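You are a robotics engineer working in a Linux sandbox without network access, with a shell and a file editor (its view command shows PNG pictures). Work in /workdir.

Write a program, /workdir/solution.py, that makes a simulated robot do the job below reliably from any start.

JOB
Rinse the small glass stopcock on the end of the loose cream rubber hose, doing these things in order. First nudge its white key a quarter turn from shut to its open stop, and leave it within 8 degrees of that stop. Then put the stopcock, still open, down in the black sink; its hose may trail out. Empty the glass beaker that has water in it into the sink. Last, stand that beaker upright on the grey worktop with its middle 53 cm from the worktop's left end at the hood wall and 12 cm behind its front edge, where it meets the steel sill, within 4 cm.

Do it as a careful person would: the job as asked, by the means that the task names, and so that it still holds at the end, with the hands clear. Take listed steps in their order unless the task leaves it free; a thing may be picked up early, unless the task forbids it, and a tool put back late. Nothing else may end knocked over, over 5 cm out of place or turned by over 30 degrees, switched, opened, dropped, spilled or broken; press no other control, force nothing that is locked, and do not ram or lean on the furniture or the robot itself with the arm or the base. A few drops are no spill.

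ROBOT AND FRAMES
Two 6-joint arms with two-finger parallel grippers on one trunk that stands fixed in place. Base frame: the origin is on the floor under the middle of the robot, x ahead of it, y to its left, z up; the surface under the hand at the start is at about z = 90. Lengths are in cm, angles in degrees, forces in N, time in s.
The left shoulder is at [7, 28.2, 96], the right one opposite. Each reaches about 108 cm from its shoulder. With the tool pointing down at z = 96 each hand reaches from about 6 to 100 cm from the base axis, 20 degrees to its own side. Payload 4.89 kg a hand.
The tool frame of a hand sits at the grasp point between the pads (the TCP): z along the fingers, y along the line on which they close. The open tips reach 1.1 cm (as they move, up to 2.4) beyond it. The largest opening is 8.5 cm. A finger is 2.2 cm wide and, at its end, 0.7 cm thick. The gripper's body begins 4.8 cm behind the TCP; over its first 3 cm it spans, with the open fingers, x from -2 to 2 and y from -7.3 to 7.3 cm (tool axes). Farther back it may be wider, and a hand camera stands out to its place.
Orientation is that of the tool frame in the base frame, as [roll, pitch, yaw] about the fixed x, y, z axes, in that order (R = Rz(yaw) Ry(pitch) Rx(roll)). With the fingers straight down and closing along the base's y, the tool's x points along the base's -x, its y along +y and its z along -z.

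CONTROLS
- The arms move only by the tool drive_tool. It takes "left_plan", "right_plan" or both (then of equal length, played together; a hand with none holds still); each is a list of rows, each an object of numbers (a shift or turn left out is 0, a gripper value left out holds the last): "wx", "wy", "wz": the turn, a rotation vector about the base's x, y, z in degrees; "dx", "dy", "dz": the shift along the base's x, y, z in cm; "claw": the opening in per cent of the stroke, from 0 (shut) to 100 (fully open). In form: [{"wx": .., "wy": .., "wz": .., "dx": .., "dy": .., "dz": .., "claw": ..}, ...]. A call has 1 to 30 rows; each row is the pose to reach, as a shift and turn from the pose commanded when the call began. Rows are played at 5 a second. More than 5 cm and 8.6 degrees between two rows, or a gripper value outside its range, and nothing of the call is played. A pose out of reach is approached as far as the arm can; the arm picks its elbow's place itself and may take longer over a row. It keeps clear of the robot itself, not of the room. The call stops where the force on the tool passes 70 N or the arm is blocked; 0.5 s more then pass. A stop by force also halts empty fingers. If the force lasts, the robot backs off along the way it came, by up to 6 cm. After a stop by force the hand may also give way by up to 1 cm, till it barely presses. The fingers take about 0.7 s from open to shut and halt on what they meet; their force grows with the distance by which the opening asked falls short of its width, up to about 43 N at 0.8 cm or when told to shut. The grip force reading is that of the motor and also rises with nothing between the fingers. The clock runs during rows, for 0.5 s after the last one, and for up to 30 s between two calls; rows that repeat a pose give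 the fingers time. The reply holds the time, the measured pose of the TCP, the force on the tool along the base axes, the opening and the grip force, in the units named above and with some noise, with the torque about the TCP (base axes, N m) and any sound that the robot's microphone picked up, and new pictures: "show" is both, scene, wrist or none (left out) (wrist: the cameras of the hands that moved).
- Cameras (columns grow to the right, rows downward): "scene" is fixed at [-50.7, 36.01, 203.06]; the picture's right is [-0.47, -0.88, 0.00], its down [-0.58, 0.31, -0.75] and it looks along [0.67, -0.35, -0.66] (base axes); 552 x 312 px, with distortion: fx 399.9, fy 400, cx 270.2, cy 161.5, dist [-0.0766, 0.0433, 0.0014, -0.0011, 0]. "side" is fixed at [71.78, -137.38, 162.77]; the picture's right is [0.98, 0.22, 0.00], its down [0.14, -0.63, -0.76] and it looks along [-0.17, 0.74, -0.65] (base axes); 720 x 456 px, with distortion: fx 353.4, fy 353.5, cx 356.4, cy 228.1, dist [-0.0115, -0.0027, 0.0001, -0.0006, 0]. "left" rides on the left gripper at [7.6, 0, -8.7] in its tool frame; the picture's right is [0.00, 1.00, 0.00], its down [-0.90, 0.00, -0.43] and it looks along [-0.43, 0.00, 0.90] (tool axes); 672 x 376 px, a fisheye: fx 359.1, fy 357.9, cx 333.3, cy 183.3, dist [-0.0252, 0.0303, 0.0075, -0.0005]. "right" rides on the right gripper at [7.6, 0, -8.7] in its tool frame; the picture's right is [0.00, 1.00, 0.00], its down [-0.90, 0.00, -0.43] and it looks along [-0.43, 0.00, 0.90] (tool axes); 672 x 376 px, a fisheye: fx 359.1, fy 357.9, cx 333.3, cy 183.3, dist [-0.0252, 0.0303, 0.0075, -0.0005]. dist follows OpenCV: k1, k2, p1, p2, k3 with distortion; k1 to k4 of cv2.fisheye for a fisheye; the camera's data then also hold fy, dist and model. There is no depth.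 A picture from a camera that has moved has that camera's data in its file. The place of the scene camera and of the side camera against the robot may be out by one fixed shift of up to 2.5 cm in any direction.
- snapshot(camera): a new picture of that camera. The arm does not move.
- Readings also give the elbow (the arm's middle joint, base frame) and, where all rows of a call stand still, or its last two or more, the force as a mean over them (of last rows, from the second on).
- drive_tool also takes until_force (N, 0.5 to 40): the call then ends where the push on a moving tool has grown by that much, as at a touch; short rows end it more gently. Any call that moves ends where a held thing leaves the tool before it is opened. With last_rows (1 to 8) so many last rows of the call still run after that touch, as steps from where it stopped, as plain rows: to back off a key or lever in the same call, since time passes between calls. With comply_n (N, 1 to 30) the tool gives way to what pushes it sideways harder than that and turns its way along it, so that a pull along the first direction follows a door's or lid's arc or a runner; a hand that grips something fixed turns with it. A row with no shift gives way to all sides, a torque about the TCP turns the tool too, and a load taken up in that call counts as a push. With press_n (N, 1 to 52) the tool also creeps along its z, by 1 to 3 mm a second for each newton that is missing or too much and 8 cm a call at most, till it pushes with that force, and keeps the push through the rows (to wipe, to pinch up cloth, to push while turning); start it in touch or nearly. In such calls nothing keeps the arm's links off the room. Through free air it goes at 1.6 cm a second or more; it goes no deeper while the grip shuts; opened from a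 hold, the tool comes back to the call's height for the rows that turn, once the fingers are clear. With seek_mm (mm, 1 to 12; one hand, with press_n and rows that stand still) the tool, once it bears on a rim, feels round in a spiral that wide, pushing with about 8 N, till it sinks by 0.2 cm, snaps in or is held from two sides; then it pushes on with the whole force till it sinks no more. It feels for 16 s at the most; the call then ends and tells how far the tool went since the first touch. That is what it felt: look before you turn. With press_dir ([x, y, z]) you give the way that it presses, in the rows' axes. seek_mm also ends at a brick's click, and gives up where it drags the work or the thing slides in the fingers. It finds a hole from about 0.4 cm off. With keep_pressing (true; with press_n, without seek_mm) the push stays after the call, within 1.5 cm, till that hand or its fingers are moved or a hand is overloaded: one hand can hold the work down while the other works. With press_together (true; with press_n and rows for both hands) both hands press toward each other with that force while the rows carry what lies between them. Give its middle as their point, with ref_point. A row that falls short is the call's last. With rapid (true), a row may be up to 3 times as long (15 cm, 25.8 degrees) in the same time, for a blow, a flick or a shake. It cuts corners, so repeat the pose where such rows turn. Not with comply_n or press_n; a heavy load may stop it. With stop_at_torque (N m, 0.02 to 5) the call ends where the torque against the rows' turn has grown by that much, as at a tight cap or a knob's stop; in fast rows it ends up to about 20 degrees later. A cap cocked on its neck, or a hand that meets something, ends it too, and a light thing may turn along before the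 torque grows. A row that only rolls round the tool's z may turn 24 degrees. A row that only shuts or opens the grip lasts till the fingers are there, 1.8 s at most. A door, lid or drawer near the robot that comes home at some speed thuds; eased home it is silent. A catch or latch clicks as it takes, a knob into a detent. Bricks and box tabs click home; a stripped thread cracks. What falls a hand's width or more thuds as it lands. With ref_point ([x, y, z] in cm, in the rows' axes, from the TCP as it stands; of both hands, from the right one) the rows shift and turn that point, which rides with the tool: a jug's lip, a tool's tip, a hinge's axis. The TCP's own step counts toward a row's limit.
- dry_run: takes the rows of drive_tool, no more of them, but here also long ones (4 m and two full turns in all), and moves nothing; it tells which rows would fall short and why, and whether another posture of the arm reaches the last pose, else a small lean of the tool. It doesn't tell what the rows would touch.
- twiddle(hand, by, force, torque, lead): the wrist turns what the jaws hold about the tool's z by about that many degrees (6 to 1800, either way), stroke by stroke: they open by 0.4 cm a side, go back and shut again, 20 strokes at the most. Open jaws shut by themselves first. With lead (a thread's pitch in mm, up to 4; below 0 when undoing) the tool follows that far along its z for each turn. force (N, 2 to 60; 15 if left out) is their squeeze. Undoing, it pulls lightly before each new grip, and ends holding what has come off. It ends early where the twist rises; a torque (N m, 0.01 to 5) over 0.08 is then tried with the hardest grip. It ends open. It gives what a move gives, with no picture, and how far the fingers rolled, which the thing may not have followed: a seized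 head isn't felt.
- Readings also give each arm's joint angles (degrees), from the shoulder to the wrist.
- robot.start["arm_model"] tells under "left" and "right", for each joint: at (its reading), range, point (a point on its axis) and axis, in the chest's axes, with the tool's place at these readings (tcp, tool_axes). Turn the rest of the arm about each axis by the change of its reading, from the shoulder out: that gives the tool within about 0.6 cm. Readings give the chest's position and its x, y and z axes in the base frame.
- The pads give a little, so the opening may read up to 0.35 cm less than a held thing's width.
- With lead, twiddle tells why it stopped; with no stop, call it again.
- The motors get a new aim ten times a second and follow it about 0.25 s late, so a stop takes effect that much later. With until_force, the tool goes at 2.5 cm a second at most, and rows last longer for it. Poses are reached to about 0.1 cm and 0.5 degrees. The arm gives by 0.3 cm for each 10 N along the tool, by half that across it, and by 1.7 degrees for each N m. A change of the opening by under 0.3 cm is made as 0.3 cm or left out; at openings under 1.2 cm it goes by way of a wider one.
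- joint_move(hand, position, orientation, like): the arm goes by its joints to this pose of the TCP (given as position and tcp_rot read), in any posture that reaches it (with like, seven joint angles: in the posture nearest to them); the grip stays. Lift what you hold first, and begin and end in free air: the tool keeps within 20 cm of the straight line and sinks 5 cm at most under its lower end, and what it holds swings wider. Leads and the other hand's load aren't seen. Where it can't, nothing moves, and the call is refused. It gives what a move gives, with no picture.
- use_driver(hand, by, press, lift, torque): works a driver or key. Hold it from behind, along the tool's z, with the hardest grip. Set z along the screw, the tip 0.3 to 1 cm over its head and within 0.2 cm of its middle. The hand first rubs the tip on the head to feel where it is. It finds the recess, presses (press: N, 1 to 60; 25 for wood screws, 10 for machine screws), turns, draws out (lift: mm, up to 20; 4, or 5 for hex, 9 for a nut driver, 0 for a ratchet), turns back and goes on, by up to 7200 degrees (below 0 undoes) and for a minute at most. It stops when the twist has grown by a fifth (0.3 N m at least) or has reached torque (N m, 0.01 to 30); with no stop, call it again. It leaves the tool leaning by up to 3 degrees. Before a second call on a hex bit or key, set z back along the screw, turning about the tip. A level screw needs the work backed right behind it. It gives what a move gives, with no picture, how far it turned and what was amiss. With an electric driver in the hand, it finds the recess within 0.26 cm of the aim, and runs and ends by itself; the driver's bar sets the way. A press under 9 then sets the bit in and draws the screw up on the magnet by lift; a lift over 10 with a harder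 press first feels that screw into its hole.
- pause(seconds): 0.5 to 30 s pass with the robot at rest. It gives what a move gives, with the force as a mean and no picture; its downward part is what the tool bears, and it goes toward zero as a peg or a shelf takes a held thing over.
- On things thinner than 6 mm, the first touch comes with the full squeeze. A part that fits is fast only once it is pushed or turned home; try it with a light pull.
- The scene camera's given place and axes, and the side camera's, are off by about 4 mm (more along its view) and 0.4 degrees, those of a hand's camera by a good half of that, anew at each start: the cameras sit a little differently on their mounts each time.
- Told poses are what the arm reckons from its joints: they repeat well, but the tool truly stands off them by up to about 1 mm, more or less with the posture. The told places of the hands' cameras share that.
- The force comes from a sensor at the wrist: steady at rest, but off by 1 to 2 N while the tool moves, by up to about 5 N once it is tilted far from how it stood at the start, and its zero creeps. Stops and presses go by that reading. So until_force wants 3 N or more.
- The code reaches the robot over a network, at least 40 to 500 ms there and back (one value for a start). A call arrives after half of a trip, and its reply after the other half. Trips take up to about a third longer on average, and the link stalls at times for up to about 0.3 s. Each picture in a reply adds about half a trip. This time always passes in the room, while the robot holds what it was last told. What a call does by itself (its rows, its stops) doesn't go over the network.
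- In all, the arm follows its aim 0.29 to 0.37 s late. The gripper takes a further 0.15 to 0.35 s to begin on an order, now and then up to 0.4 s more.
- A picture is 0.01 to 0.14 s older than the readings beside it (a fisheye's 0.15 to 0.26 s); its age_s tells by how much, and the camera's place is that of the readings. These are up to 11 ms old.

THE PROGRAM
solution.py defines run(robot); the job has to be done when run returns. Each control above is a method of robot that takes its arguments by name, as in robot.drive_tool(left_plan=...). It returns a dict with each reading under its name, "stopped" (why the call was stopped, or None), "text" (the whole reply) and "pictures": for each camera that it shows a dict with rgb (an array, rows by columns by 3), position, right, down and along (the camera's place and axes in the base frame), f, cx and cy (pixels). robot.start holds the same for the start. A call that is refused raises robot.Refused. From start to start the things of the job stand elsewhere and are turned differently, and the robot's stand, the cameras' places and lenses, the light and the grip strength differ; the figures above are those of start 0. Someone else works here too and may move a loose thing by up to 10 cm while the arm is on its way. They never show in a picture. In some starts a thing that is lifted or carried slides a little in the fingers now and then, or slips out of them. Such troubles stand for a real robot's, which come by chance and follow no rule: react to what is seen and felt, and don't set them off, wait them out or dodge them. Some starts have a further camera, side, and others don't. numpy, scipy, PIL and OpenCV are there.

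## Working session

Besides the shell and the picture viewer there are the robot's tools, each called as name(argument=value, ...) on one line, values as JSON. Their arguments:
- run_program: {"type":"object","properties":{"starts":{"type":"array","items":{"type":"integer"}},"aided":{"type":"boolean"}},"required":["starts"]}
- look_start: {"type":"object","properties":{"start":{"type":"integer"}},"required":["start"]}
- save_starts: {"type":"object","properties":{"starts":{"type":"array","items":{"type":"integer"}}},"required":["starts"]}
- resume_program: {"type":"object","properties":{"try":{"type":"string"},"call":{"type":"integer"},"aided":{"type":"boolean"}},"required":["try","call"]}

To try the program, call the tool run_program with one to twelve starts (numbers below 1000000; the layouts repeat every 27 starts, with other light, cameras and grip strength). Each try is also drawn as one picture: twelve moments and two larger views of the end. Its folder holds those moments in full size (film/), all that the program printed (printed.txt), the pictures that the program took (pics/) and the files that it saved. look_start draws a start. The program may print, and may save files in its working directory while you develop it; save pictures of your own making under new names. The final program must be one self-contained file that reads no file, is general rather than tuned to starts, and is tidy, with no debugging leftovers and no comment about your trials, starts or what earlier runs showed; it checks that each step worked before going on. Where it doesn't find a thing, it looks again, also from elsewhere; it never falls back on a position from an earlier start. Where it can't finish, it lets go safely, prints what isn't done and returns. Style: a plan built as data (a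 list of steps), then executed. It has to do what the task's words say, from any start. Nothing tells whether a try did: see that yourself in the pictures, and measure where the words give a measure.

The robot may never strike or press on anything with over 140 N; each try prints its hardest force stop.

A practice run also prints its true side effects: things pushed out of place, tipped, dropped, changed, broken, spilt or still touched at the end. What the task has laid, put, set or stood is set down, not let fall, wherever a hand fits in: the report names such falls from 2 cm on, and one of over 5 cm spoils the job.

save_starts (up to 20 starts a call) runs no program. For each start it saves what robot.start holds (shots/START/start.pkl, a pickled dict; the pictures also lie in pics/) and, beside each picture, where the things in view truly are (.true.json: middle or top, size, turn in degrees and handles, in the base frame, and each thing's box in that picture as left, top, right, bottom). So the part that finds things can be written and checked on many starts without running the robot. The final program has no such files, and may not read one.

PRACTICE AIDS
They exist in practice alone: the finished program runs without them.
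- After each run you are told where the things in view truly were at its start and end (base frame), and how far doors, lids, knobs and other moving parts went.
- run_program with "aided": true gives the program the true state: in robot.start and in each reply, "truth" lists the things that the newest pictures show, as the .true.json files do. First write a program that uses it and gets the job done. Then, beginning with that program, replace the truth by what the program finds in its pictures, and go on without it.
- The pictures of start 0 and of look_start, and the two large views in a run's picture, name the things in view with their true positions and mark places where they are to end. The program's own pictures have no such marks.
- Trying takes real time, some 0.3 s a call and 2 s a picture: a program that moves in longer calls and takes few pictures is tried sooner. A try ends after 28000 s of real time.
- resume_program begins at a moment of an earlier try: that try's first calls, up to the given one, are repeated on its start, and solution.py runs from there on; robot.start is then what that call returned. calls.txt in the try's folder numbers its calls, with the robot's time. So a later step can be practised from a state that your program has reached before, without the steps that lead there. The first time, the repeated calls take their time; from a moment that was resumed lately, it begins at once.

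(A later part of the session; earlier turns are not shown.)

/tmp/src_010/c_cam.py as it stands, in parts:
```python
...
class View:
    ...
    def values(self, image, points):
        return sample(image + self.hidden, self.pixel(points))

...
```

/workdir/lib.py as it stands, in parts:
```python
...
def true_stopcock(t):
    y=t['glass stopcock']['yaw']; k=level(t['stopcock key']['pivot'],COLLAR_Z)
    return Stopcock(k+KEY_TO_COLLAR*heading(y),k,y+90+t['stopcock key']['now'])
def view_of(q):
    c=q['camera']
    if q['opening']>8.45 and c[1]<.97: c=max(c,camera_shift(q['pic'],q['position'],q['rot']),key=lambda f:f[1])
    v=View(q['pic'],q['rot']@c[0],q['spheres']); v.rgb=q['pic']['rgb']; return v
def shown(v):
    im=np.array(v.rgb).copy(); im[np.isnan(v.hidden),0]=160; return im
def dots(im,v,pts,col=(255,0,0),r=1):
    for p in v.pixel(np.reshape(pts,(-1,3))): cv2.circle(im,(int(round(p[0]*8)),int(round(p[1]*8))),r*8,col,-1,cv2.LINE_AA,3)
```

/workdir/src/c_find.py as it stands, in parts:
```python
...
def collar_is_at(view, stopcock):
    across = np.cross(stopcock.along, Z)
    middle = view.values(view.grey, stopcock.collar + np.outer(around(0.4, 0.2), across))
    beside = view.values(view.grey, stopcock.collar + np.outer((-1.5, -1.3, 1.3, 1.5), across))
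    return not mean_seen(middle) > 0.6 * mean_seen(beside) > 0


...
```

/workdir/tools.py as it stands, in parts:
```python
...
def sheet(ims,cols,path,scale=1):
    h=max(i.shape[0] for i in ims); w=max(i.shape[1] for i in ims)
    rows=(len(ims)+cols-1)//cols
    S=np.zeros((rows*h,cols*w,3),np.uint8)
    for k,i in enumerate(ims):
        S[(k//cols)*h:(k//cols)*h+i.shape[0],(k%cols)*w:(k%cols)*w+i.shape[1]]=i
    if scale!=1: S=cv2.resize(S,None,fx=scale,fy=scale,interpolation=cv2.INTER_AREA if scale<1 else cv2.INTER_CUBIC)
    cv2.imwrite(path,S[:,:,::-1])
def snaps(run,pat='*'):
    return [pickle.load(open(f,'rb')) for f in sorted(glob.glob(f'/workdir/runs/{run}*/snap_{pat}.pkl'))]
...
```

run_program(starts=[127,125,108,110,111,112,113,115,116,118], aided=true)

```text
start 127: the program ran to its end; ended at 102 s after 70 calls; force stops 0; side effects: none; picture: runs/011_start127/film.png
truly, at the start (base frame, cm): stopcock key middle [59.5, -8.6, 93.0], turned to 0.0 degrees (shut 0.0, open 90.0); glass stopcock middle [59.1, -5.2, 91.1], turned 96.0 degrees; cup sink top [73.0, 33.0, 75.7], turned -90.0 degrees; tall beaker middle [53.3, 7.6, 95.6], turned -23.0 degrees; cup sink middle [73.0, 33.0, 80.7], turned -90.0 degrees; hood worktop front top [52.5, -55.0, 90.0], turned -90.0 degrees; spare hose middle [46.6, -0.2, 94.1]; tube cap middle [75.7, -2.2, 100.3], turned -90.0 degrees; tube cap middle [74.7, 2.1, 100.3], turned -90.0 degrees; stirring rod middle [68.3, 0.0, 90.3], turned -94.0 degrees; assay tube middle [75.7, -2.2, 95.5], turned -90.0 degrees; assay tube middle [74.7, 2.1, 95.5], turned -90.0 degrees; evaporating basin middle [76.0, -18.0, 91.8], turned -90.0 degrees
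truly, at the end (base frame, cm): stopcock key middle [59.5, -8.6, 93.0], turned to 0.0 degrees (shut 0.0, open 90.0); glass stopcock middle [59.1, -5.2, 91.1], turned 96.0 degrees; tall beaker middle [53.3, 7.6, 95.6], turned -23.0 degrees; cup sink middle [73.0, 33.0, 80.7], turned -90.0 degrees; hood worktop front top [52.5, -55.0, 90.0], turned -90.0 degrees; spare hose middle [46.6, -0.2, 94.1]; tube cap middle [74.7, 2.1, 100.3], turned -90.0 degrees; tube cap middle [75.7, -2.2, 100.3], turned -90.0 degrees; stirring rod middle [68.3, 0.0, 90.3], turned -94.0 degrees; assay tube middle [74.7, 2.1, 95.5], turned -90.0 degrees; assay tube middle [75.7, -2.2, 95.5], turned -90.0 degrees; small rack middle [77.0, -3.0, 92.6], turned -77.0 degrees; evaporating basin middle [76.0, -18.0, 91.8], turned -90.0 degrees; sponge middle [76.0, 15.5, 91.6]; box of nitrile gloves middle [92.0, -8.0, 93.3], turned -95.0 degrees; waste beaker middle [90.0, 14.0, 96.3], turned -50.0 degrees
truly, parts that move: stopcock key turns from 0 (shut) to 90 (open) degrees: 0 at the start, 0 to 0 on the way, 0 at the end; hood fan switch turns from -11 (shut) to 11 (open) degrees: 11 at the start, 11 to 11 on the way, 11 at the end; battery balance tare key slides from 0 (shut) to 2 (open) mm: -0 at the start, -0 to -0 on the way, -0 at the end
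Could not yet nudge the key to its open stop: the beaker has moved.
Could not yet nudge the key to its open stop: the stopcock has moved.
Could not yet nudge the key to its open stop: the stopcock has moved.
Could not yet nudge the key to its open stop: the hand met something on its way to the collar.
Could not yet nudge the key to its open stop: the stopcock has moved.
Could not yet nudge the key to its open stop: the stopcock has moved.
Could not yet nudge the key to its open stop: the stopcock has moved.
Not done: nudge the key to its open stop; put the stopcock down in the sink; empty the beaker into the sink; stand the beaker at its place.

start 125: the program ran to its end; ended at 31 s after 16 calls; force stops 0; side effects: pressed on hood sill with the arm or base; picture: runs/011_start125/film.png
truly, at the start (base frame, cm): stopcock key middle [41.7, 2.4, 93.0], turned to 0.0 degrees (shut 0.0, open 90.0); glass stopcock middle [38.3, 2.7, 91.1], turned 175.0 degrees; cup sink top [63.0, 38.0, 75.7], turned -90.0 degrees; tall beaker middle [50.3, 16.6, 95.6], turned 21.0 degrees; cup sink middle [63.0, 38.0, 80.7], turned -90.0 degrees; hood worktop front top [42.5, -50.0, 90.0], turned -90.0 degrees; hood light switch middle [20.2, 58.0, 130.1], turned to 11.0 degrees (shut -11.0, open 11.0); hood fan switch middle [20.2, 58.0, 115.1], turned to 11.0 degrees (shut -11.0, open 11.0); tube cap middle [65.7, 2.8, 100.3], turned -90.0 degrees; tube cap middle [64.7, 7.1, 100.3], turned -90.0 degrees; stirring rod middle [58.3, 5.0, 90.3], turned -94.0 degrees; assay tube middle [65.7, 2.8, 95.5], turned -90.0 degrees; assay tube middle [64.7, 7.1, 95.5], turned -90.0 degrees; evaporating basin middle [66.0, -13.0, 91.8], turned -90.0 degrees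; small rack middle [67.0, 2.0, 92.6], turned -77.0 degrees; spare hose middle [13.1, 8.6, 88.9]
truly, at the end (base frame, cm): stopcock key middle [41.7, 2.4, 93.0], turned to 0.0 degrees (shut 0.0, open 90.0); glass stopcock middle [38.3, 2.7, 91.1], turned 175.0 degrees; cup sink top [63.0, 38.0, 75.7], turned -90.0 degrees; tall beaker middle [50.3, 16.6, 95.6], turned 21.0 degrees; cup sink middle [63.0, 38.0, 80.7], turned -90.0 degrees; hood worktop front top [42.5, -50.0, 90.0], turned -90.0 degrees; tube cap middle [64.7, 7.1, 100.3], turned -90.0 degrees; teaspoon middle [58.5, -49.5, 90.7], turned -84.0 degrees; medium beaker middle [63.0, -37.0, 94.8], turned -62.0 degrees; tube cap middle [65.7, 2.8, 100.3], turned -90.0 degrees; hood light switch middle [20.2, 58.0, 130.1], turned to 11.0 degrees (shut -11.0, open 11.0); assay tube middle [64.7, 7.1, 95.5], turned -90.0 degrees; hood fan switch middle [20.2, 58.0, 115.1], turned to 11.0 degrees (shut -11.0, open 11.0); sponge middle [66.0, 20.5, 91.6]; stirring rod middle [58.3, 5.0, 90.3], turned -94.0 degrees; assay tube middle [65.7, 2.8, 95.5], turned -90.0 degrees
truly, parts that move: stopcock key turns from 0 (shut) to 90 (open) degrees: 0 at the start, 0 to 0 on the way, 0 at the end; hood light switch turns from -11 (shut) to 11 (open) degrees: 11 at the start, 11 to 11 on the way, 11 at the end; hood fan switch turns from -11 (shut) to 11 (open) degrees: 11 at the start, 11 to 11 on the way, 11 at the end; battery balance tare key slides from 0 (shut) to 2 (open) mm: -0 at the start, -0 to -0 on the way, -0 at the end
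Could not yet nudge the key to its open stop: stopped in row 12 (right hand): the arm was blocked; the commanded pose is now the measured one.
Could not yet nudge the key to its open stop: stopped in row 2 (right hand): the arm was blocked (upper arm on something outside); the commanded pose is now the measured one.
Could not yet nudge the key to its open stop: stopped in row 2 (right hand): the arm was blocked (upper arm on something outside); the commanded pose is now the measured one.
Could not yet nudge the key to its open stop: stopped in row 2 (right hand): the arm was blocked (upper arm on something outside); the commanded pose is now the measured one.
Could not yet nudge the key to its open stop: stopped in row 2 (right hand): the arm was blocked (upper arm on something outside); the commanded pose is now the measured one.
Could not yet nudge the key to its open stop: stopped in row 2 (right hand): the arm was blocked (upper arm on something outside); the commanded pose is now the measured one.
Could not yet nudge the key to its open stop: stopped in row 2 (right hand): the arm was blocked (upper arm on something outside); the commanded pose is now the measured one.
Not done: nudge the key to its open stop; put the stopcock down in the sink; empty the beaker into the sink; stand the beaker at its place.

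start 108: the program ran to its end; ended at 262 s after 118 calls; force stops 0; side effects: none; picture: runs/011_start108/film.png
truly, at the start (base frame, cm): stopcock key middle [48.4, -0.2, 93.0], turned to 0.0 degrees (shut 0.0, open 90.0); glass stopcock middle [50.3, 2.6, 91.1], turned 55.0 degrees; cup sink top [68.0, 38.0, 75.7], turned -90.0 degrees; tall beaker middle [55.1, 15.7, 95.6], turned 105.0 degrees; cup sink middle [68.0, 38.0, 80.7], turned -90.0 degrees; hood worktop front top [47.5, -50.0, 90.0], turned -90.0 degrees; hood fan switch middle [25.2, 58.0, 115.1], turned to 11.0 degrees (shut -11.0, open 11.0); tube cap middle [70.7, 2.8, 100.3], turned -90.0 degrees; spare hose middle [66.1, -4.7, 92.8]; tube cap middle [69.7, 7.1, 100.3], turned -90.0 degrees; hood light switch middle [25.2, 58.0, 130.1], turned to 11.0 degrees (shut -11.0, open 11.0); stirring rod middle [63.3, 5.0, 90.3], turned -94.0 degrees; assay tube middle [70.7, 2.8, 95.5], turned -90.0 degrees; assay tube middle [69.7, 7.1, 95.5], turned -90.0 degrees; evaporating basin middle [71.0, -13.0, 91.8], turned -90.0 degrees; small rack middle [72.0, 2.0, 92.6], turned -77.0 degrees
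truly, at the end (base frame, cm): stopcock key middle [68.3, 46.0, 78.6], turned to 88.6 degrees (shut 0.0, open 90.0); glass stopcock middle [67.0, 42.6, 77.2], turned -91.0 degrees; cup sink top [68.0, 38.0, 75.7], turned -90.0 degrees; tall beaker middle [47.3, 0.1, 95.6], turned 105.0 degrees; cup sink middle [68.0, 38.0, 80.7], turned -90.0 degrees; hood worktop front top [47.5, -50.0, 90.0], turned -90.0 degrees; tube cap middle [69.7, 7.1, 100.3], turned -90.0 degrees; tube cap middle [70.7, 2.8, 100.3], turned -90.0 degrees; stirring rod middle [61.8, 5.1, 90.4], turned -94.0 degrees; hood light switch middle [25.2, 58.0, 130.1], turned to 11.0 degrees (shut -11.0, open 11.0); hood fan switch middle [25.2, 58.0, 115.1], turned to 11.0 degrees (shut -11.0, open 11.0); assay tube middle [70.7, 2.8, 95.5], turned -90.0 degrees; evaporating basin middle [71.0, -13.0, 91.8], turned -90.0 degrees; assay tube middle [69.7, 7.1, 95.5], turned -90.0 degrees; spare hose middle [54.5, 41.7, 87.5]; sponge middle [71.0, 20.5, 91.6]
truly, parts that move: stopcock key turns from 0 (shut) to 90 (open) degrees: 0 at the start, 0 to 88.6 on the way, 88.6 at the end; hood fan switch turns from -11 (shut) to 11 (open) degrees: 11 at the start, 11 to 11 on the way, 11 at the end; hood light switch turns from -11 (shut) to 11 (open) degrees: 11 at the start, 11 to 11 on the way, 11 at the end; battery balance tare key slides from 0 (shut) to 2 (open) mm: -0 at the start, -0 to -0 on the way, -0 at the end; water tap lever turns from 0 (shut) to 80 (open) degrees: 0 at the start, 0 to 0 on the way, 0 at the end
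Done.

start 110: the program ran to its end; ended at 213 s after 108 calls; force stops 0; side effects: none; picture: runs/011_start110/film.png
truly, at the start (base frame, cm): stopcock key middle [46.5, -5.6, 93.0], turned to 0.0 degrees (shut 0.0, open 90.0); glass stopcock middle [43.2, -5.0, 91.1], turned 171.0 degrees; cup sink top [68.0, 38.0, 75.7], turned -90.0 degrees; tall beaker middle [52.3, 14.7, 95.6], turned -170.0 degrees; cup sink middle [68.0, 38.0, 80.7], turned -90.0 degrees; hood worktop front top [47.5, -50.0, 90.0], turned -90.0 degrees; hood fan switch middle [25.2, 58.0, 115.1], turned to 11.0 degrees (shut -11.0, open 11.0); tube cap middle [69.7, 7.1, 100.3], turned -90.0 degrees; sponge middle [71.0, 20.5, 91.6]; hood light switch middle [25.2, 58.0, 130.1], turned to 11.0 degrees (shut -11.0, open 11.0); assay tube middle [69.7, 7.1, 95.5], turned -90.0 degrees; tube cap middle [70.7, 2.8, 100.3], turned -90.0 degrees; stirring rod middle [63.3, 5.0, 90.3], turned -94.0 degrees; spare hose middle [18.5, 2.6, 88.9]; assay tube middle [70.7, 2.8, 95.5], turned -90.0 degrees
truly, at the end (base frame, cm): stopcock key middle [74.1, 37.1, 78.7], turned to 90.0 degrees (shut 0.0, open 90.0); glass stopcock middle [70.4, 38.2, 78.9], turned 163.0 degrees; cup sink top [68.0, 38.0, 75.7], turned -90.0 degrees; tall beaker middle [47.2, -0.3, 95.6], turned -170.0 degrees; cup sink middle [68.0, 38.0, 80.7], turned -90.0 degrees; hood worktop front top [47.5, -50.0, 90.0], turned -90.0 degrees; tube cap middle [70.7, 2.8, 100.3], turned -90.0 degrees; tube cap middle [69.7, 7.1, 100.3], turned -90.0 degrees; hood light switch middle [25.2, 58.0, 130.1], turned to 11.0 degrees (shut -11.0, open 11.0); hood fan switch middle [25.2, 58.0,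 115.1], turned to 11.0 degrees (shut -11.0, open 11.0); stirring rod middle [63.3, 5.0, 90.3], turned -94.0 degrees; spare hose middle [50.3, 47.1, 91.3]; assay tube middle [70.7, 2.8, 95.5], turned -90.0 degrees; evaporating basin middle [71.0, -13.0, 91.8], turned -90.0 degrees; assay tube middle [69.7, 7.1, 95.5], turned -90.0 degrees; sponge middle [71.0, 20.5, 91.6]
truly, parts that move: stopcock key turns from 0 (shut) to 90 (open) degrees: 0 at the start, 0 to 90 on the way, 90 at the end; hood fan switch turns from -11 (shut) to 11 (open) degrees: 11 at the start, 11 to 11 on the way, 11 at the end; hood light switch turns from -11 (shut) to 11 (open) degrees: 11 at the start, 11 to 11 on the way, 11 at the end; battery balance tare key slides from 0 (shut) to 2 (open) mm: -0 at the start, -0 to -0 on the way, -0 at the end; water tap lever turns from 0 (shut) to 80 (open) degrees: 0 at the start, 0 to 0 on the way, 0 at the end
Done.

start 111: the program ran to its end; ended at 147 s after 75 calls; force stops 0; side effects: none; picture: runs/011_start111/film.png
truly, at the start (base frame, cm): stopcock key middle [40.8, -16.8, 93.0], turned to 0.0 degrees (shut 0.0, open 90.0); glass stopcock middle [43.5, -18.8, 91.1], turned -37.0 degrees; cup sink top [73.0, 38.0, 75.7], turned -90.0 degrees; tall beaker middle [59.0, 16.9, 95.6], turned 84.0 degrees; cup sink middle [73.0, 38.0, 80.7], turned -90.0 degrees; hood worktop front top [52.5, -50.0, 90.0], turned -90.0 degrees; tube cap middle [75.7, 2.8, 100.3], turned -90.0 degrees; tube cap middle [74.7, 7.1, 100.3], turned -90.0 degrees; stirring rod middle [68.3, 5.0, 90.3], turned -94.0 degrees
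truly, at the end (base frame, cm): stopcock key middle [76.8, 34.1, 76.5], turned to 90.0 degrees (shut 0.0, open 90.0); glass stopcock middle [75.4, 37.2, 78.5], turned 144.0 degrees; cup sink top [73.0, 38.0, 75.7], turned -90.0 degrees; tall beaker middle [59.0, 16.9, 95.6], turned 84.0 degrees; cup sink middle [73.0, 38.0, 80.7], turned -90.0 degrees; hood worktop front top [52.5, -50.0, 90.0], turned -90.0 degrees; spare hose middle [54.6, 45.0, 89.7]; sponge middle [76.0, 20.5, 91.6]; tube cap middle [74.7, 7.1, 100.3], turned -90.0 degrees; assay tube middle [74.7, 7.1, 95.5], turned -90.0 degrees; tube cap middle [75.7, 2.8, 100.3], turned -90.0 degrees; stirring rod middle [68.3, 5.0, 90.3], turned -94.0 degrees; assay tube middle [75.7, 2.8, 95.5], turned -90.0 degrees; water tap lever middle [92.0, 35.6, 96.4], turned to 0.0 degrees (shut 0.0, open 80.0); waste beaker middle [90.0, 19.0, 96.3], turned -50.0 degrees; teaspoon middle [68.5, -49.5, 90.7], turned -84.0 degrees
truly, parts that move: stopcock key turns from 0 (shut) to 90 (open) degrees: 0 at the start, 0 to 90 on the way, 90 at the end; hood fan switch turns from -11 (shut) to 11 (open) degrees: 11 at the start, 11 to 11 on the way, 11 at the end; top drawer slides from 0 (shut) to 380 (open) mm: 0 at the start, 0 to 0 on the way, 0 at the end; battery balance tare key slides from 0 (shut) to 2 (open) mm: -0 at the start, -0 to -0 on the way, -0 at the end; water tap lever turns from 0 (shut) to 80 (open) degrees: 0 at the start, 0 to 0 on the way, 0 at the end
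Could not yet nudge the key to its open stop: the stopcock has moved.
Could not yet put the stopcock down in the sink: it did not stay there.
Could not yet put the stopcock down in the sink: there is no free way for the left hand.
Could not yet put the stopcock down in the sink: there is no free way for the left hand.
Could not yet put the stopcock down in the sink: there is no free way for the left hand.
Could not yet put the stopcock down in the sink: there is no free way for the left hand.
Could not yet put the stopcock down in the sink: there is no free way for the left hand.
Could not yet put the stopcock down in the sink: there is no free way for the left hand.
Not done: put the stopcock down in the sink; empty the beaker into the sink; stand the beaker at its place.

start 112: the program ran to its end; ended at 31 s after 16 calls; force stops 0; side effects: pressed on hood sill with the arm or base; picture: runs/011_start112/film.png
truly, at the start (base frame, cm): stopcock key middle [39.9, -3.8, 93.0], turned to 0.0 degrees (shut 0.0, open 90.0); glass stopcock middle [43.0, -2.5, 91.1], turned 22.0 degrees; cup sink top [63.0, 38.0, 75.7], turned -90.0 degrees; tall beaker middle [43.6, 13.5, 95.6], turned 123.0 degrees; cup sink middle [63.0, 38.0, 80.7], turned -90.0 degrees; hood worktop front top [42.5, -50.0, 90.0], turned -90.0 degrees; sponge middle [66.0, 20.5, 91.6]; tube cap middle [65.7, 2.8, 100.3], turned -90.0 degrees; tube cap middle [64.7, 7.1, 100.3], turned -90.0 degrees; spare hose middle [58.1, -15.4, 91.7]; stirring rod middle [58.3, 5.0, 90.3], turned -94.0 degrees; assay tube middle [65.7, 2.8, 95.5], turned -90.0 degrees; assay tube middle [64.7, 7.1, 95.5], turned -90.0 degrees; evaporating basin middle [66.0, -13.0, 91.8],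 turned -90.0 degrees; small rack middle [67.0, 2.0, 92.6], turned -77.0 degrees; water tap lever middle [82.0, 35.6, 96.4], turned to 0.0 degrees (shut 0.0, open 80.0)
truly, at the end (base frame, cm): stopcock key middle [39.9, -3.8, 93.0], turned to 0.0 degrees (shut 0.0, open 90.0); glass stopcock middle [43.0, -2.5, 91.1], turned 22.0 degrees; cup sink top [63.0, 38.0, 75.7], turned -90.0 degrees; tall beaker middle [43.6, 13.5, 95.6], turned 123.0 degrees; cup sink middle [63.0, 38.0, 80.7], turned -90.0 degrees; hood worktop front top [42.5, -50.0, 90.0], turned -90.0 degrees; tube cap middle [64.7, 7.1, 100.3], turned -90.0 degrees; teaspoon middle [58.5, -49.5, 90.7], turned -84.0 degrees; medium beaker middle [63.0, -37.0, 94.8], turned -62.0 degrees; tube cap middle [65.7, 2.8, 100.3], turned -90.0 degrees; assay tube middle [64.7, 7.1, 95.5], turned -90.0 degrees; battery balance tare key middle [65.0, -61.0, 93.6], slid to -0.0 (shut 0.0, open 0.2); sponge middle [66.0, 20.5, 91.6]; small beaker middle [60.0, -69.0, 93.6], turned -125.0 degrees; hood fan switch middle [20.2, 58.0, 115.1], turned to 11.0 degrees (shut -11.0, open 11.0); stirring rod middle [58.3, 5.0, 90.3], turned -94.0 degrees
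truly, parts that move: stopcock key turns from 0 (shut) to 90 (open) degrees: 0 at the start, 0 to 0 on the way, 0 at the end; water tap lever turns from 0 (shut) to 80 (open) degrees: 0 at the start, 0 to 0 on the way, 0 at the end; battery balance tare key slides from 0 (shut) to 2 (open) mm: -0 at the start, -0 to -0 on the way, -0 at the end; hood fan switch turns from -11 (shut) to 11 (open) degrees: 11 at the start, 11 to 11 on the way, 11 at the end
Could not yet nudge the key to its open stop: stopped in row 12 (right hand): the arm was blocked; the commanded pose is now the measured one.
Could not yet nudge the key to its open stop: stopped in row 2 (right hand): the arm was blocked (upper arm on something outside); the commanded pose is now the measured one.
Could not yet nudge the key to its open stop: stopped in row 2 (right hand): the arm was blocked (upper arm on something outside); the commanded pose is now the measured one.
Could not yet nudge the key to its open stop: stopped in row 2 (right hand): the arm was blocked (upper arm on something outside); the commanded pose is now the measured one.
Could not yet nudge the key to its open stop: stopped in row 2 (right hand): the arm was blocked (upper arm on something outside); the commanded pose is now the measured one.
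Could not yet nudge the key to its open stop: stopped in row 2 (right hand): the arm was blocked (upper arm on something outside); the commanded pose is now the measured one.
Could not yet nudge the key to its open stop: stopped in row 2 (right hand): the arm was blocked (upper arm on something outside); the commanded pose is now the measured one.
Not done: nudge the key to its open stop; put the stopcock down in the sink; empty the beaker into the sink; stand the beaker at its place.

start 113: the program ran to its end; ended at 105 s after 73 calls; force stops 0; side effects: none; picture: runs/011_start113/film.png
truly, at the start (base frame, cm): stopcock key middle [57.2, -3.1, 93.0], turned to 0.0 degrees (shut 0.0, open 90.0); glass stopcock middle [57.7, -6.5, 91.1], turned -82.0 degrees; cup sink top [68.0, 38.0, 75.7], turned -90.0 degrees; tall beaker middle [55.6, 13.9, 95.6], turned 108.0 degrees; cup sink middle [68.0, 38.0, 80.7], turned -90.0 degrees; hood worktop front top [47.5, -50.0, 90.0], turned -90.0 degrees; sponge middle [71.0, 20.5, 91.6]; tube cap middle [69.7, 7.1, 100.3], turned -90.0 degrees; assay tube middle [69.7, 7.1, 95.5], turned -90.0 degrees; tube cap middle [70.7, 2.8, 100.3], turned -90.0 degrees; stirring rod middle [63.3, 5.0, 90.3], turned -94.0 degrees; spare hose middle [57.0, -32.3, 91.6]
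truly, at the end (base frame, cm): stopcock key middle [57.2, -3.1, 93.0], turned to 0.0 degrees (shut 0.0, open 90.0); glass stopcock middle [57.7, -6.5, 91.1], turned -82.0 degrees; cup sink top [68.0, 38.0, 75.7], turned -90.0 degrees; tall beaker middle [55.6, 13.9, 95.6], turned 108.0 degrees; cup sink middle [68.0, 38.0, 80.7], turned -90.0 degrees; hood worktop front top [47.5, -50.0, 90.0], turned -90.0 degrees; tube cap middle [70.7, 2.8, 100.3], turned -90.0 degrees; evaporating basin middle [71.0, -13.0, 91.8], turned -90.0 degrees; assay tube middle [70.7, 2.8, 95.5], turned -90.0 degrees; tube cap middle [69.7, 7.1, 100.3], turned -90.0 degrees; stirring rod middle [63.3, 5.0, 90.3], turned -94.0 degrees; assay tube middle [69.7, 7.1, 95.5], turned -90.0 degrees; small rack middle [72.0, 2.0, 92.6], turned -77.0 degrees; spare hose middle [57.0, -32.3, 91.6]; weighing boat middle [82.0, -18.5, 90.5], turned -105.0 degrees; medium beaker middle [68.0, -37.0, 94.8], turned -62.0 degrees
truly, parts that move: stopcock key turns from 0 (shut) to 90 (open) degrees: 0 at the start, 0 to 0 on the way, 0 at the end; hood fan switch turns from -11 (shut) to 11 (open) degrees: 11 at the start, 11 to 11 on the way, 11 at the end
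Could not yet nudge the key to its open stop: the stopcock has moved.
Could not yet nudge the key to its open stop: the stopcock has moved.
Could not yet nudge the key to its open stop: the stopcock has moved.
Could not yet nudge the key to its open stop: the stopcock has moved.
Could not yet nudge the key to its open stop: the stopcock has moved.
Could not yet nudge the key to its open stop: the stopcock has moved.
Could not yet nudge the key to its open stop: the stopcock has moved.
Not done: nudge the key to its open stop; put the stopcock down in the sink; empty the beaker into the sink; stand the beaker at its place.

start 115: the program ran to its end; ended at 121 s after 76 calls; force stops 0; side effects: none; picture: runs/011_start115/film.png
truly, at the start (base frame, cm): stopcock key middle [57.3, 7.7, 93.0], turned to 0.0 degrees (shut 0.0, open 90.0); glass stopcock middle [53.9, 7.4, 91.1], turned -175.0 degrees; cup sink top [68.0, 43.0, 75.7], turned -90.0 degrees; tall beaker middle [49.0, 18.3, 95.6], turned 61.0 degrees; cup sink middle [68.0, 43.0, 80.7], turned -90.0 degrees; hood worktop front top [47.5, -45.0, 90.0], turned -90.0 degrees; spare hose middle [28.2, 9.3, 89.2]; tube cap middle [70.7, 7.8, 100.3], turned -90.0 degrees; tube cap middle [69.7, 12.1, 100.3], turned -90.0 degrees; sponge middle [71.0, 25.5, 91.6]; stirring rod middle [63.3, 10.0, 90.3], turned -94.0 degrees; assay tube middle [70.7, 7.8, 95.5], turned -90.0 degrees; assay tube middle [69.7, 12.1, 95.5], turned -90.0 degrees
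truly, at the end (base frame, cm): stopcock key middle [57.3, 7.7, 93.0], turned to 0.0 degrees (shut 0.0, open 90.0); glass stopcock middle [53.9, 7.4, 91.1], turned -175.0 degrees; tall beaker middle [49.0, 18.3, 95.6], turned 61.0 degrees; cup sink middle [68.0, 43.0, 80.7], turned -90.0 degrees; hood worktop front top [47.5, -45.0, 90.0], turned -90.0 degrees; stirring rod middle [63.3, 10.0, 90.3], turned -94.0 degrees; tube cap middle [69.7, 12.1, 100.3], turned -90.0 degrees; tube cap middle [70.7, 7.8, 100.3], turned -90.0 degrees; assay tube middle [69.7, 12.1, 95.5], turned -90.0 degrees; assay tube middle [70.7, 7.8, 95.5], turned -90.0 degrees; spare hose middle [28.1, 9.3, 89.2]; small rack middle [72.0, 7.0, 92.6], turned -77.0 degrees; evaporating basin middle [71.0, -8.0, 91.8], turned -90.0 degrees; sponge middle [71.0, 25.5, 91.6]; teaspoon middle [63.5, -44.5, 90.7], turned -84.0 degrees; box of nitrile gloves middle [87.0, 2.0, 93.3], turned -95.0 degrees
truly, parts that move: stopcock key turns from 0 (shut) to 90 (open) degrees: 0 at the start, 0 to 0 on the way, 0 at the end; hood fan switch turns from -11 (shut) to 11 (open) degrees: 11 at the start, 11 to 11 on the way, 11 at the end; battery balance tare key slides from 0 (shut) to 2 (open) mm: -0 at the start, -0 to -0 on the way, -0 at the end
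Could not yet nudge the key to its open stop: the stopcock has moved.
Could not yet nudge the key to its open stop: the stopcock has moved.
Could not yet nudge the key to its open stop: the stopcock has moved.
Could not yet nudge the key to its open stop: the stopcock has moved.
Could not yet nudge the key to its open stop: the stopcock has moved.
Could not yet nudge the key to its open stop: the stopcock has moved.
Could not yet nudge the key to its open stop: the stopcock has moved.
Not done: nudge the key to its open stop; put the stopcock down in the sink; empty the beaker into the sink; stand the beaker at its place.

start 116: the program ran to its end; ended at 149 s after 108 calls; force stops 0; side effects: none; picture: runs/011_start116/film.png
truly, at the start (base frame, cm): stopcock key middle [54.5, -12.5, 93.0], turned to 0.0 degrees (shut 0.0, open 90.0); glass stopcock middle [57.6, -13.9, 91.1], turned -23.0 degrees; cup sink top [73.0, 33.0, 75.7], turned -90.0 degrees; tall beaker middle [59.0, 8.7, 95.6], turned -38.0 degrees; cup sink middle [73.0, 33.0, 80.7], turned -90.0 degrees; hood worktop front top [52.5, -55.0, 90.0], turned -90.0 degrees; sponge middle [76.0, 15.5, 91.6]; tube cap middle [74.7, 2.1, 100.3], turned -90.0 degrees; tube cap middle [75.7, -2.2, 100.3], turned -90.0 degrees; hood light switch middle [30.2, 53.0, 130.1], turned to 11.0 degrees (shut -11.0, open 11.0); assay tube middle [74.7, 2.1, 95.5], turned -90.0 degrees; stirring rod middle [68.3, 0.0, 90.3], turned -94.0 degrees; assay tube middle [75.7, -2.2, 95.5], turned -90.0 degrees; evaporating basin middle [76.0, -18.0, 91.8], turned -90.0 degrees; spare hose middle [67.9, -35.8, 92.0]; small rack middle [77.0, -3.0, 92.6], turned -77.0 degrees
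truly, at the end (base frame, cm): stopcock key middle [54.5, -12.4, 93.0], turned to 90.0 degrees (shut 0.0, open 90.0); glass stopcock middle [57.6, -13.8, 91.1], turned -24.0 degrees; tall beaker middle [59.0, 8.7, 95.6], turned -38.0 degrees; cup sink middle [73.0, 33.0, 80.7], turned -90.0 degrees; hood worktop front top [52.5, -55.0, 90.0], turned -90.0 degrees; tube cap middle [75.7, -2.2, 100.3], turned -90.0 degrees; evaporating basin middle [76.0, -18.0, 91.8], turned -90.0 degrees; assay tube middle [75.7, -2.2, 95.5], turned -90.0 degrees; tube cap middle [74.7, 2.1, 100.3], turned -90.0 degrees; stirring rod middle [68.3, 0.0, 90.3], turned -94.0 degrees; assay tube middle [74.7, 2.1, 95.5], turned -90.0 degrees; small rack middle [77.0, -3.0, 92.6], turned -77.0 degrees; spare hose middle [67.8, -35.8, 92.0]; medium beaker middle [73.0, -42.0, 94.8], turned -62.0 degrees; weighing boat middle [87.0, -23.5, 90.5], turned -105.0 degrees; box of nitrile gloves middle [92.0, -8.0, 93.3], turned -95.0 degrees
truly, parts that move: stopcock key turns from 0 (shut) to 90 (open) degrees: 0 at the start, 0 to 90 on the way, 90 at the end; hood light switch turns from -11 (shut) to 11 (open) degrees: 11 at the start, 11 to 11 on the way, 11 at the end; hood fan switch turns from -11 (shut) to 11 (open) degrees: 11 at the start, 11 to 11 on the way, 11 at the end; battery balance tare key slides from 0 (shut) to 2 (open) mm: -0 at the start, -0 to -0 on the way, -0 at the end
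Could not yet nudge the key to its open stop: the finger came down on something.
Could not yet nudge the key to its open stop: the finger came down on something.
Could not yet put the stopcock down in the sink: there is no free way for the left hand.
Could not yet put the stopcock down in the sink: there is no free way for the left hand.
Could not yet put the stopcock down in the sink: there is no free way for the left hand.
Could not yet put the stopcock down in the sink: there is no free way for the left hand.
Could not yet put the stopcock down in the sink: there is no free way for the left hand.
Could not yet put the stopcock down in the sink: there is no free way for the left hand.
Could not yet put the stopcock down in the sink: there is no free way for the left hand.
Not done: put the stopcock down in the sink; empty the beaker into the sink; stand the beaker at its place.

start 118: the program ran to its end; ended at 265 s after 119 calls; force stops 0; side effects: none; picture: runs/011_start118/film.png
truly, at the start (base frame, cm): stopcock key middle [59.1, 3.3, 93.0], turned to 0.0 degrees (shut 0.0, open 90.0); glass stopcock middle [56.3, 1.5, 91.1], turned -146.0 degrees; cup sink top [68.0, 38.0, 75.7], turned -90.0 degrees; tall beaker middle [54.4, 14.8, 95.6], turned -63.0 degrees; cup sink middle [68.0, 38.0, 80.7], turned -90.0 degrees; hood worktop front top [47.5, -50.0, 90.0], turned -90.0 degrees; tube cap middle [70.7, 2.8, 100.3], turned -90.0 degrees; hood fan switch middle [25.2, 58.0, 115.1], turned to 11.0 degrees (shut -11.0, open 11.0); tube cap middle [69.7, 7.1, 100.3], turned -90.0 degrees; spare hose middle [34.0, -10.0, 88.4]; stirring rod middle [63.3, 5.0, 90.3], turned -94.0 degrees; hood light switch middle [25.2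, 58.0, 130.1], turned to 11.0 degrees (shut -11.0, open 11.0); assay tube middle [70.7, 2.8, 95.5], turned -90.0 degrees; assay tube middle [69.7, 7.1, 95.5], turned -90.0 degrees; evaporating basin middle [71.0, -13.0, 91.8], turned -90.0 degrees; small rack middle [72.0, 2.0, 92.6], turned -77.0 degrees
truly, at the end (base frame, cm): stopcock key middle [74.6, 35.9, 78.7], turned to 90.0 degrees (shut 0.0, open 90.0); glass stopcock middle [71.0, 37.3, 78.8], turned 160.0 degrees; cup sink top [68.0, 38.0, 75.7], turned -90.0 degrees; tall beaker middle [47.6, 0.0, 95.6], turned -55.0 degrees; cup sink middle [68.0, 38.0, 80.7], turned -90.0 degrees; hood worktop front top [47.5, -50.0, 90.0], turned -90.0 degrees; tube cap middle [70.7, 2.8, 100.3], turned -90.0 degrees; tube cap middle [69.7, 7.1, 100.3], turned -90.0 degrees; hood light switch middle [25.2, 58.0, 130.1], turned to 11.0 degrees (shut -11.0, open 11.0); stirring rod middle [63.3, 5.0, 90.3], turned -94.0 degrees; hood fan switch middle [25.2, 58.0, 115.1], turned to 11.0 degrees (shut -11.0, open 11.0); assay tube middle [70.7, 2.8, 95.5], turned -90.0 degrees; spare hose middle [51.0, 47.0, 90.9]; evaporating basin middle [71.0, -13.0, 91.8], turned -90.0 degrees; assay tube middle [69.7, 7.1, 95.5], turned -90.0 degrees; sponge middle [71.0, 20.5, 91.6]
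truly, parts that move: stopcock key turns from 0 (shut) to 90 (open) degrees: 0 at the start, 0 to 90 on the way, 90 at the end; hood fan switch turns from -11 (shut) to 11 (open) degrees: 11 at the start, 11 to 11 on the way, 11 at the end; hood light switch turns from -11 (shut) to 11 (open) degrees: 11 at the start, 11 to 11 on the way, 11 at the end; battery balance tare key slides from 0 (shut) to 2 (open) mm: -0 at the start, -0 to -0 on the way, -0 at the end; water tap lever turns from 0 (shut) to 80 (open) degrees: 0 at the start, 0 to 0 on the way, 0 at the end
Done.
```

```bash
cd /workdir
sed -n '11,16p' runs/011_start125/log.txt | cut -c1-170; echo; sed -n '11,24p' runs/011_start113/log.txt | cut -c1-140; echo;  sed -n '11,23p' runs/011_start115/log.txt | cut -c1-140
python - <<'E'
from lib import *
ims=[]
for s in (113,115,127,111):
    for q in snaps(f'011_start{s}','*grasp_collar')[:1]:
        v=view_of(q); T=true_stopcock(q['known']); im=shown(v); across=np.cross(T.along,Z)
        dots(im,v,T.collar+np.outer((-1.5,-1.3,1.3,1.5,-.4,0,.4),across),(0,255,0)); ims.append(im); print(s,collar_is_at(v,T),v.values(v.grey,T.collar+np.outer((-1.5,-1.3,-.6,-.4,-.2,0,.2,.4,.6,1.3,1.5),across)).round())
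sheet(ims,2,'v/a.png')
E
```

```text
c9 snap 3 left seek_beaker TRUE key [41.7, 2.4, 92.2] 0.0 yaw -5.0 tilt 0 bk [50.3, 16.6, 95.6]
    camera_shift ([-0.25, 0.05, -0.46], 0.58)
    find_beaker ([49.78, 16.33], 0.69)
    plan_key_turn (2.0, 'left', (40, 0, False), (2, 0, 0))
c10 t12.7 park.travel r [34.63, -44.61, 120.44] F [0.0, 0.6, 0.1] o 0.0 stopped in row 12 (right hand): the arm was blocked; the commanded pose is now the measure
    plan_key_turn (2.0, 'left', (40, 0, False), (2, 0, 0))

c9 snap 3 left seek_beaker TRUE key [57.2, -3.1, 92.2] 0.0 yaw 98.0 tilt 0 bk [55.6, 13.9, 95.6]
    camera_shift ([0.11, -0.11, -0.01], 0.62)
    find_beaker ([55.41, 14.06], 0.72)
    plan_key_turn (2.0, 'right', (40, 0, False), (2, 0, 0))
c10 t12.8 park.travel l [44.13, 24.09, 124.01] F [0.1, 0.2, -0.4] o 0.0 
c11 t17.2 close_look.travel r [57.27, -5.03, 106.97] F [0.2, 0.5, -0.8] o 8.52 
c13 snap 4 right open_key.close_look TRUE key [57.2, -3.1, 92.2] 0.0 yaw 98.0 tilt 0 bk [55.6, 13.9, 95.6]
    camera_shift ([0.26, -0.19, -0.02], 0.9)
    find_stopcock ('collar', [57.86, -9.53], 'key', [57.08, -3.23], 'yaw', 97.0, 'turned', -0.0)
    trace_hose (6, -18)
c15 snap 5 left open_key.close_look TRUE key [57.2, -3.1, 92.2] 0.0 yaw 98.0 tilt 0 bk [55.6, 13.9, 95.6]
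    find_beaker ([55.77, 13.94], 0.78)
c16 t22.9 grasp_collar.travel r [58.01, -10.82, 97.67] F [0.1, -0.1, -0.1] o 3.4 
c18 snap 6 right open_key.grasp_collar TRUE key [57.2, -3.1, 92.2] 0.0 yaw 98.0 tilt 0 bk [55.6, 13.9, 95.6]

    find_stopcock ('collar', [50.76, 6.94], 'key', [57.15, 7.46], 'yaw', 4.6, 'turned', 0.4)
    trace_hose (23, 6)
c10 t13.9 seek_beaker.travel l [45.53, 26.78, 126.06] F [-1.0, 0.0, 0.0] o 8.52 
c12 snap 4 left seek_beaker TRUE key [57.3, 7.7, 92.2] 0.0 yaw 5.0 tilt 0 bk [49.0, 18.3, 95.6]
    camera_shift ([0.25, 0.21, -0.53], 0.6)
    find_beaker ([48.71, 18.26], 0.77)
    plan_key_turn (1.94, 'left', (45, 0, False), (1, 0, 0))
c13 t19.4 park.travel r [39.28, -45.21, 120.02] F [-0.8, -0.4, -0.5] o 0.0 
c14 t22.5 close_look.travel l [55.37, 7.3, 107.01] F [-0.4, 0.0, 0.4] o 8.52 
c16 snap 5 left open_key.close_look TRUE key [57.3, 7.7, 92.2] 0.0 yaw 5.0 tilt 0 bk [49.0, 18.3, 95.6]
    camera_shift ([0.23, 0.16, -0.57], 0.96)
    find_stopcock ('collar', [50.75, 7.19], 'key', [57.14, 7.61], 'yaw', 3.8, 'turned', 1.2)
    trace_hose (5, -12)
113 False [145. 145.  38. 198. 201. 187. 165.  15.  28. 134. 135.]
115 False [157. 152.  10.  51. 181. 212. 210. 118.   9. 170. 169.]
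127 True [161. 162.  50.  36.  39.  65. 144. 160. 159. 155. 153.]
111 True [151. 147.  11.  58. 140. 150.  82.   9.  42. 144. 147.]
```

View /workdir/v/a.png

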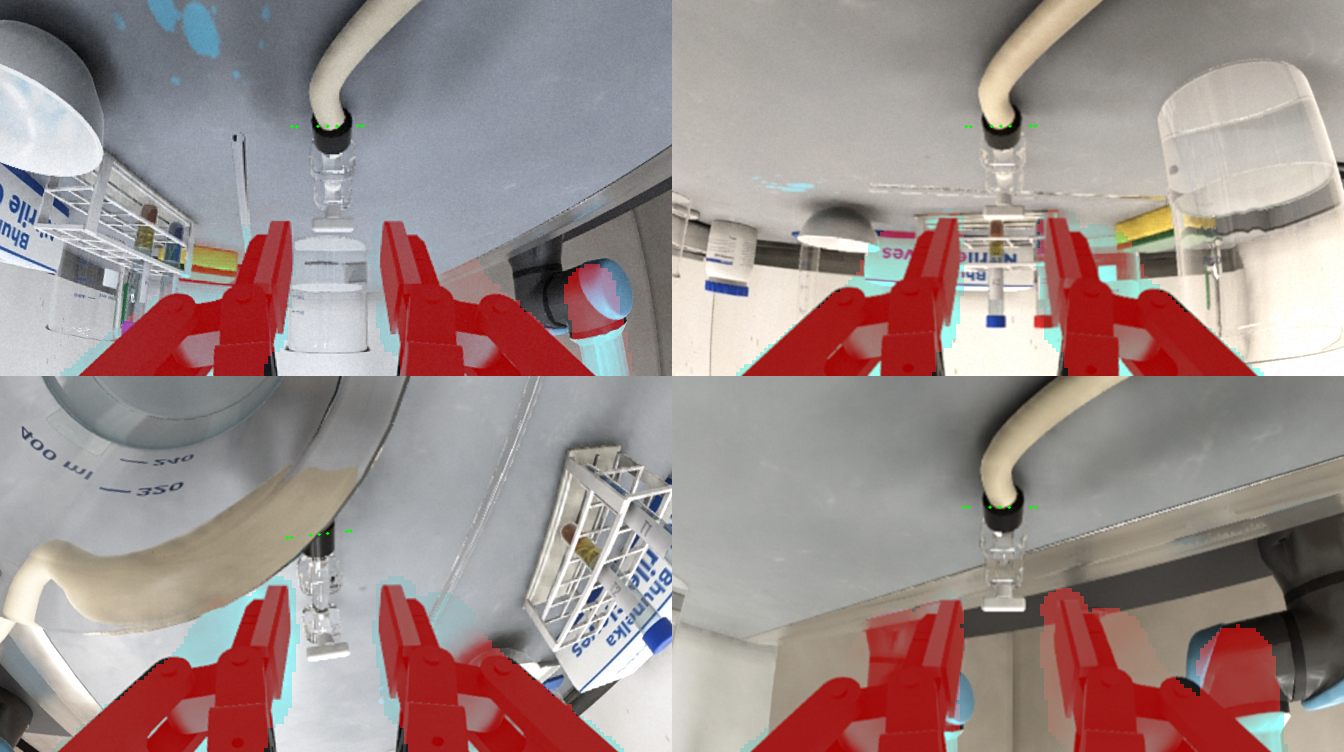

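```bash
cd /workdir; grep -vE 'camera_shift|trace_hose|park.travel' runs/011_start116/log.txt | sed -n '7,30p' | sed 's/ bk .*//; s/open_key\.//' | cut -c1-130; grep plan_laying runs/011_start116/log.txt | head -1; echo; grep -vE 'camera_shift|trace_hose|park.travel|plan_key' runs/011_start127/log.txt | sed -n '7,15p' | cut -c1-130;  grep -E 'plan_shift|stopped' runs/011_start127/log.txt | cut -c1-130; echo; grep -A4 -m1 'check_sink TRUE' runs/011_start111/log.txt | cut -c1-140
```

```text
c7 t8.3 seek_beaker.travel l [51.04, 16.82, 125.97] F [0.3, 0.0, -0.7] o 8.53 
c9 snap 3 left seek_beaker TRUE key [54.5, -12.5, 92.2] 0.0 yaw 157.0 tilt 0
    find_beaker ([58.98, 8.58], 0.75)
    plan_key_turn (1.92, 'left', (15, 20, True), (2, 20, 45))
c11 t17.2 close_look.travel l [58.97, -14.78, 107.03] F [-0.3, 0.1, -0.4] o 8.53 
c13 snap 4 left close_look TRUE key [54.5, -12.5, 92.2] 0.0 yaw 157.0 tilt 0
    find_stopcock ('collar', [60.49, -15.08], 'key', [54.5, -12.51], 'yaw', 156.7, 'turned', 0.3)
c15 snap 5 right close_look TRUE key [54.5, -12.5, 92.2] 0.0 yaw 157.0 tilt 0
    find_beaker ([58.58, 8.98], 0.83)
c16 t22.3 grasp_collar.travel l [61.34, -14.57, 98.23] F [0.1, 0.9, -1.0] o 3.43 
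c18 snap 6 left grasp_collar TRUE key [54.5, -12.5, 92.2] 0.0 yaw 157.0 tilt 0
c19 t26.6 grasp_collar l [61.35, -14.64, 93.24] F [0.3, 1.1, -0.5] o 3.43 
c20 t28.1 grasp_collar l [61.35, -14.64, 93.24] F [0.6, 1.4, -0.6] o 1.69 
c21 t31.6 view_key.travel r [53.87, -13.9, 100.05] F [-0.3, -0.2, 0.6] o 0.0 
c23 snap 7 right view_key TRUE key [54.5, -12.5, 92.2] 0.0 yaw 157.0 tilt 0
c24 t34.4 nudge r [52.06, -13.97, 97.07] F [-0.3, 0.0, 0.3] o 0.0 
c25 t36.5 nudge r [52.1, -13.93, 95.49] F [-0.6, -0.6, 0.9] o 0.0 stopped in row 7 (right hand): the force on the tool changed by 
c26 t38.8 let_go.let_go_of_stopcock r [52.05, -13.94, 105.98] F [-0.5, -0.1, 0.4] o 0.0 
c27 t40.2 let_go.let_go_of_stopcock l [61.35, -14.64, 93.24] F [0.6, 1.3, -1.1] o 3.41 
c28 t42.7 let_go.let_go_of_stopcock l [61.37, -14.6, 105.98] F [1.3, 1.3, -2.3] o 3.41 
    plan_key_turn (1.91, 'left', (15, 20, True), (2, 20, 45))
c30 t48.8 close_look.travel l [59.27, -14.78, 107.0] F [-0.1, -0.5, -0.9] o 8.53 
c32 snap 8 left close_look TRUE key [54.5, -12.5, 92.2] 0.4 yaw 157.0 tilt 0
    find_stopcock ('collar', [60.48, -15.06], 'key', [54.5, -12.52], 'yaw', 157.1, 'turned', -0.1)
    plan_laying ((20, 10, True), [70.79, 34.07, 78.67], [-169.0, -20.0, 41.0])

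c7 t9.4 seek_beaker.travel l [50.68, 17.01, 125.98] F [-0.6, 0.3, -0.1] o 8.52 
c9 snap 3 left seek_beaker TRUE key [59.5, -8.6, 92.2] 0.0 yaw -84.0 tilt 0 bk [53.3, 7.6, 95.6]
    find_beaker ([53.21, 7.4], 0.84)
c11 t19.3 close_look.travel l [59.32, -7.43, 107.0] F [-0.1, 0.4, 0.1] o 8.52 
c13 snap 4 left open_key.close_look TRUE key [59.5, -8.6, 92.2] 0.0 yaw -84.0 tilt 0 bk [53.3, 7.6, 95.6]
    find_stopcock ('collar', [58.68, -2.02], 'key', [59.35, -8.69], 'yaw', -84.2, 'turned', 0.2)
c15 snap 5 right open_key.close_look TRUE key [59.5, -8.6, 92.2] 0.0 yaw -84.0 tilt 0 bk [53.3, 7.6, 95.6]
    find_beaker ([64.33, 11.28], 0.7)
c16 t25.1 close_look.travel l [59.13, -7.31, 106.96] F [-0.1, 0.0, 0.5] o 8.52 
c42 t61.0 open_key.grasp_collar l [58.34, -1.54, 95.17] F [0.7, -0.1, 2.0] o 3.4 stopped in row 6 (left hand): the force on the to

c75 snap 15 left lay_stopcock.check_sink TRUE key [77.3, 34.6, 76.9] 90.0 yaw -36.0 tilt 115 bk [59.0, 16.9, 95.6]
    find_stopcock ('collar', [64.65, 37.78], 'key', [57.82, 36.45], 'yaw', -169.0, 'turned', -11.0)
    hose_is_in_sink True
    plan_laying ((0, -10, True), [70.47, 39.41, 78.35], [-160.0, 0.0, -15.0])
    plan_laying ((0, -10, True), [70.47, 39.41, 78.35], [-160.0, 0.0, -15.0])
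```

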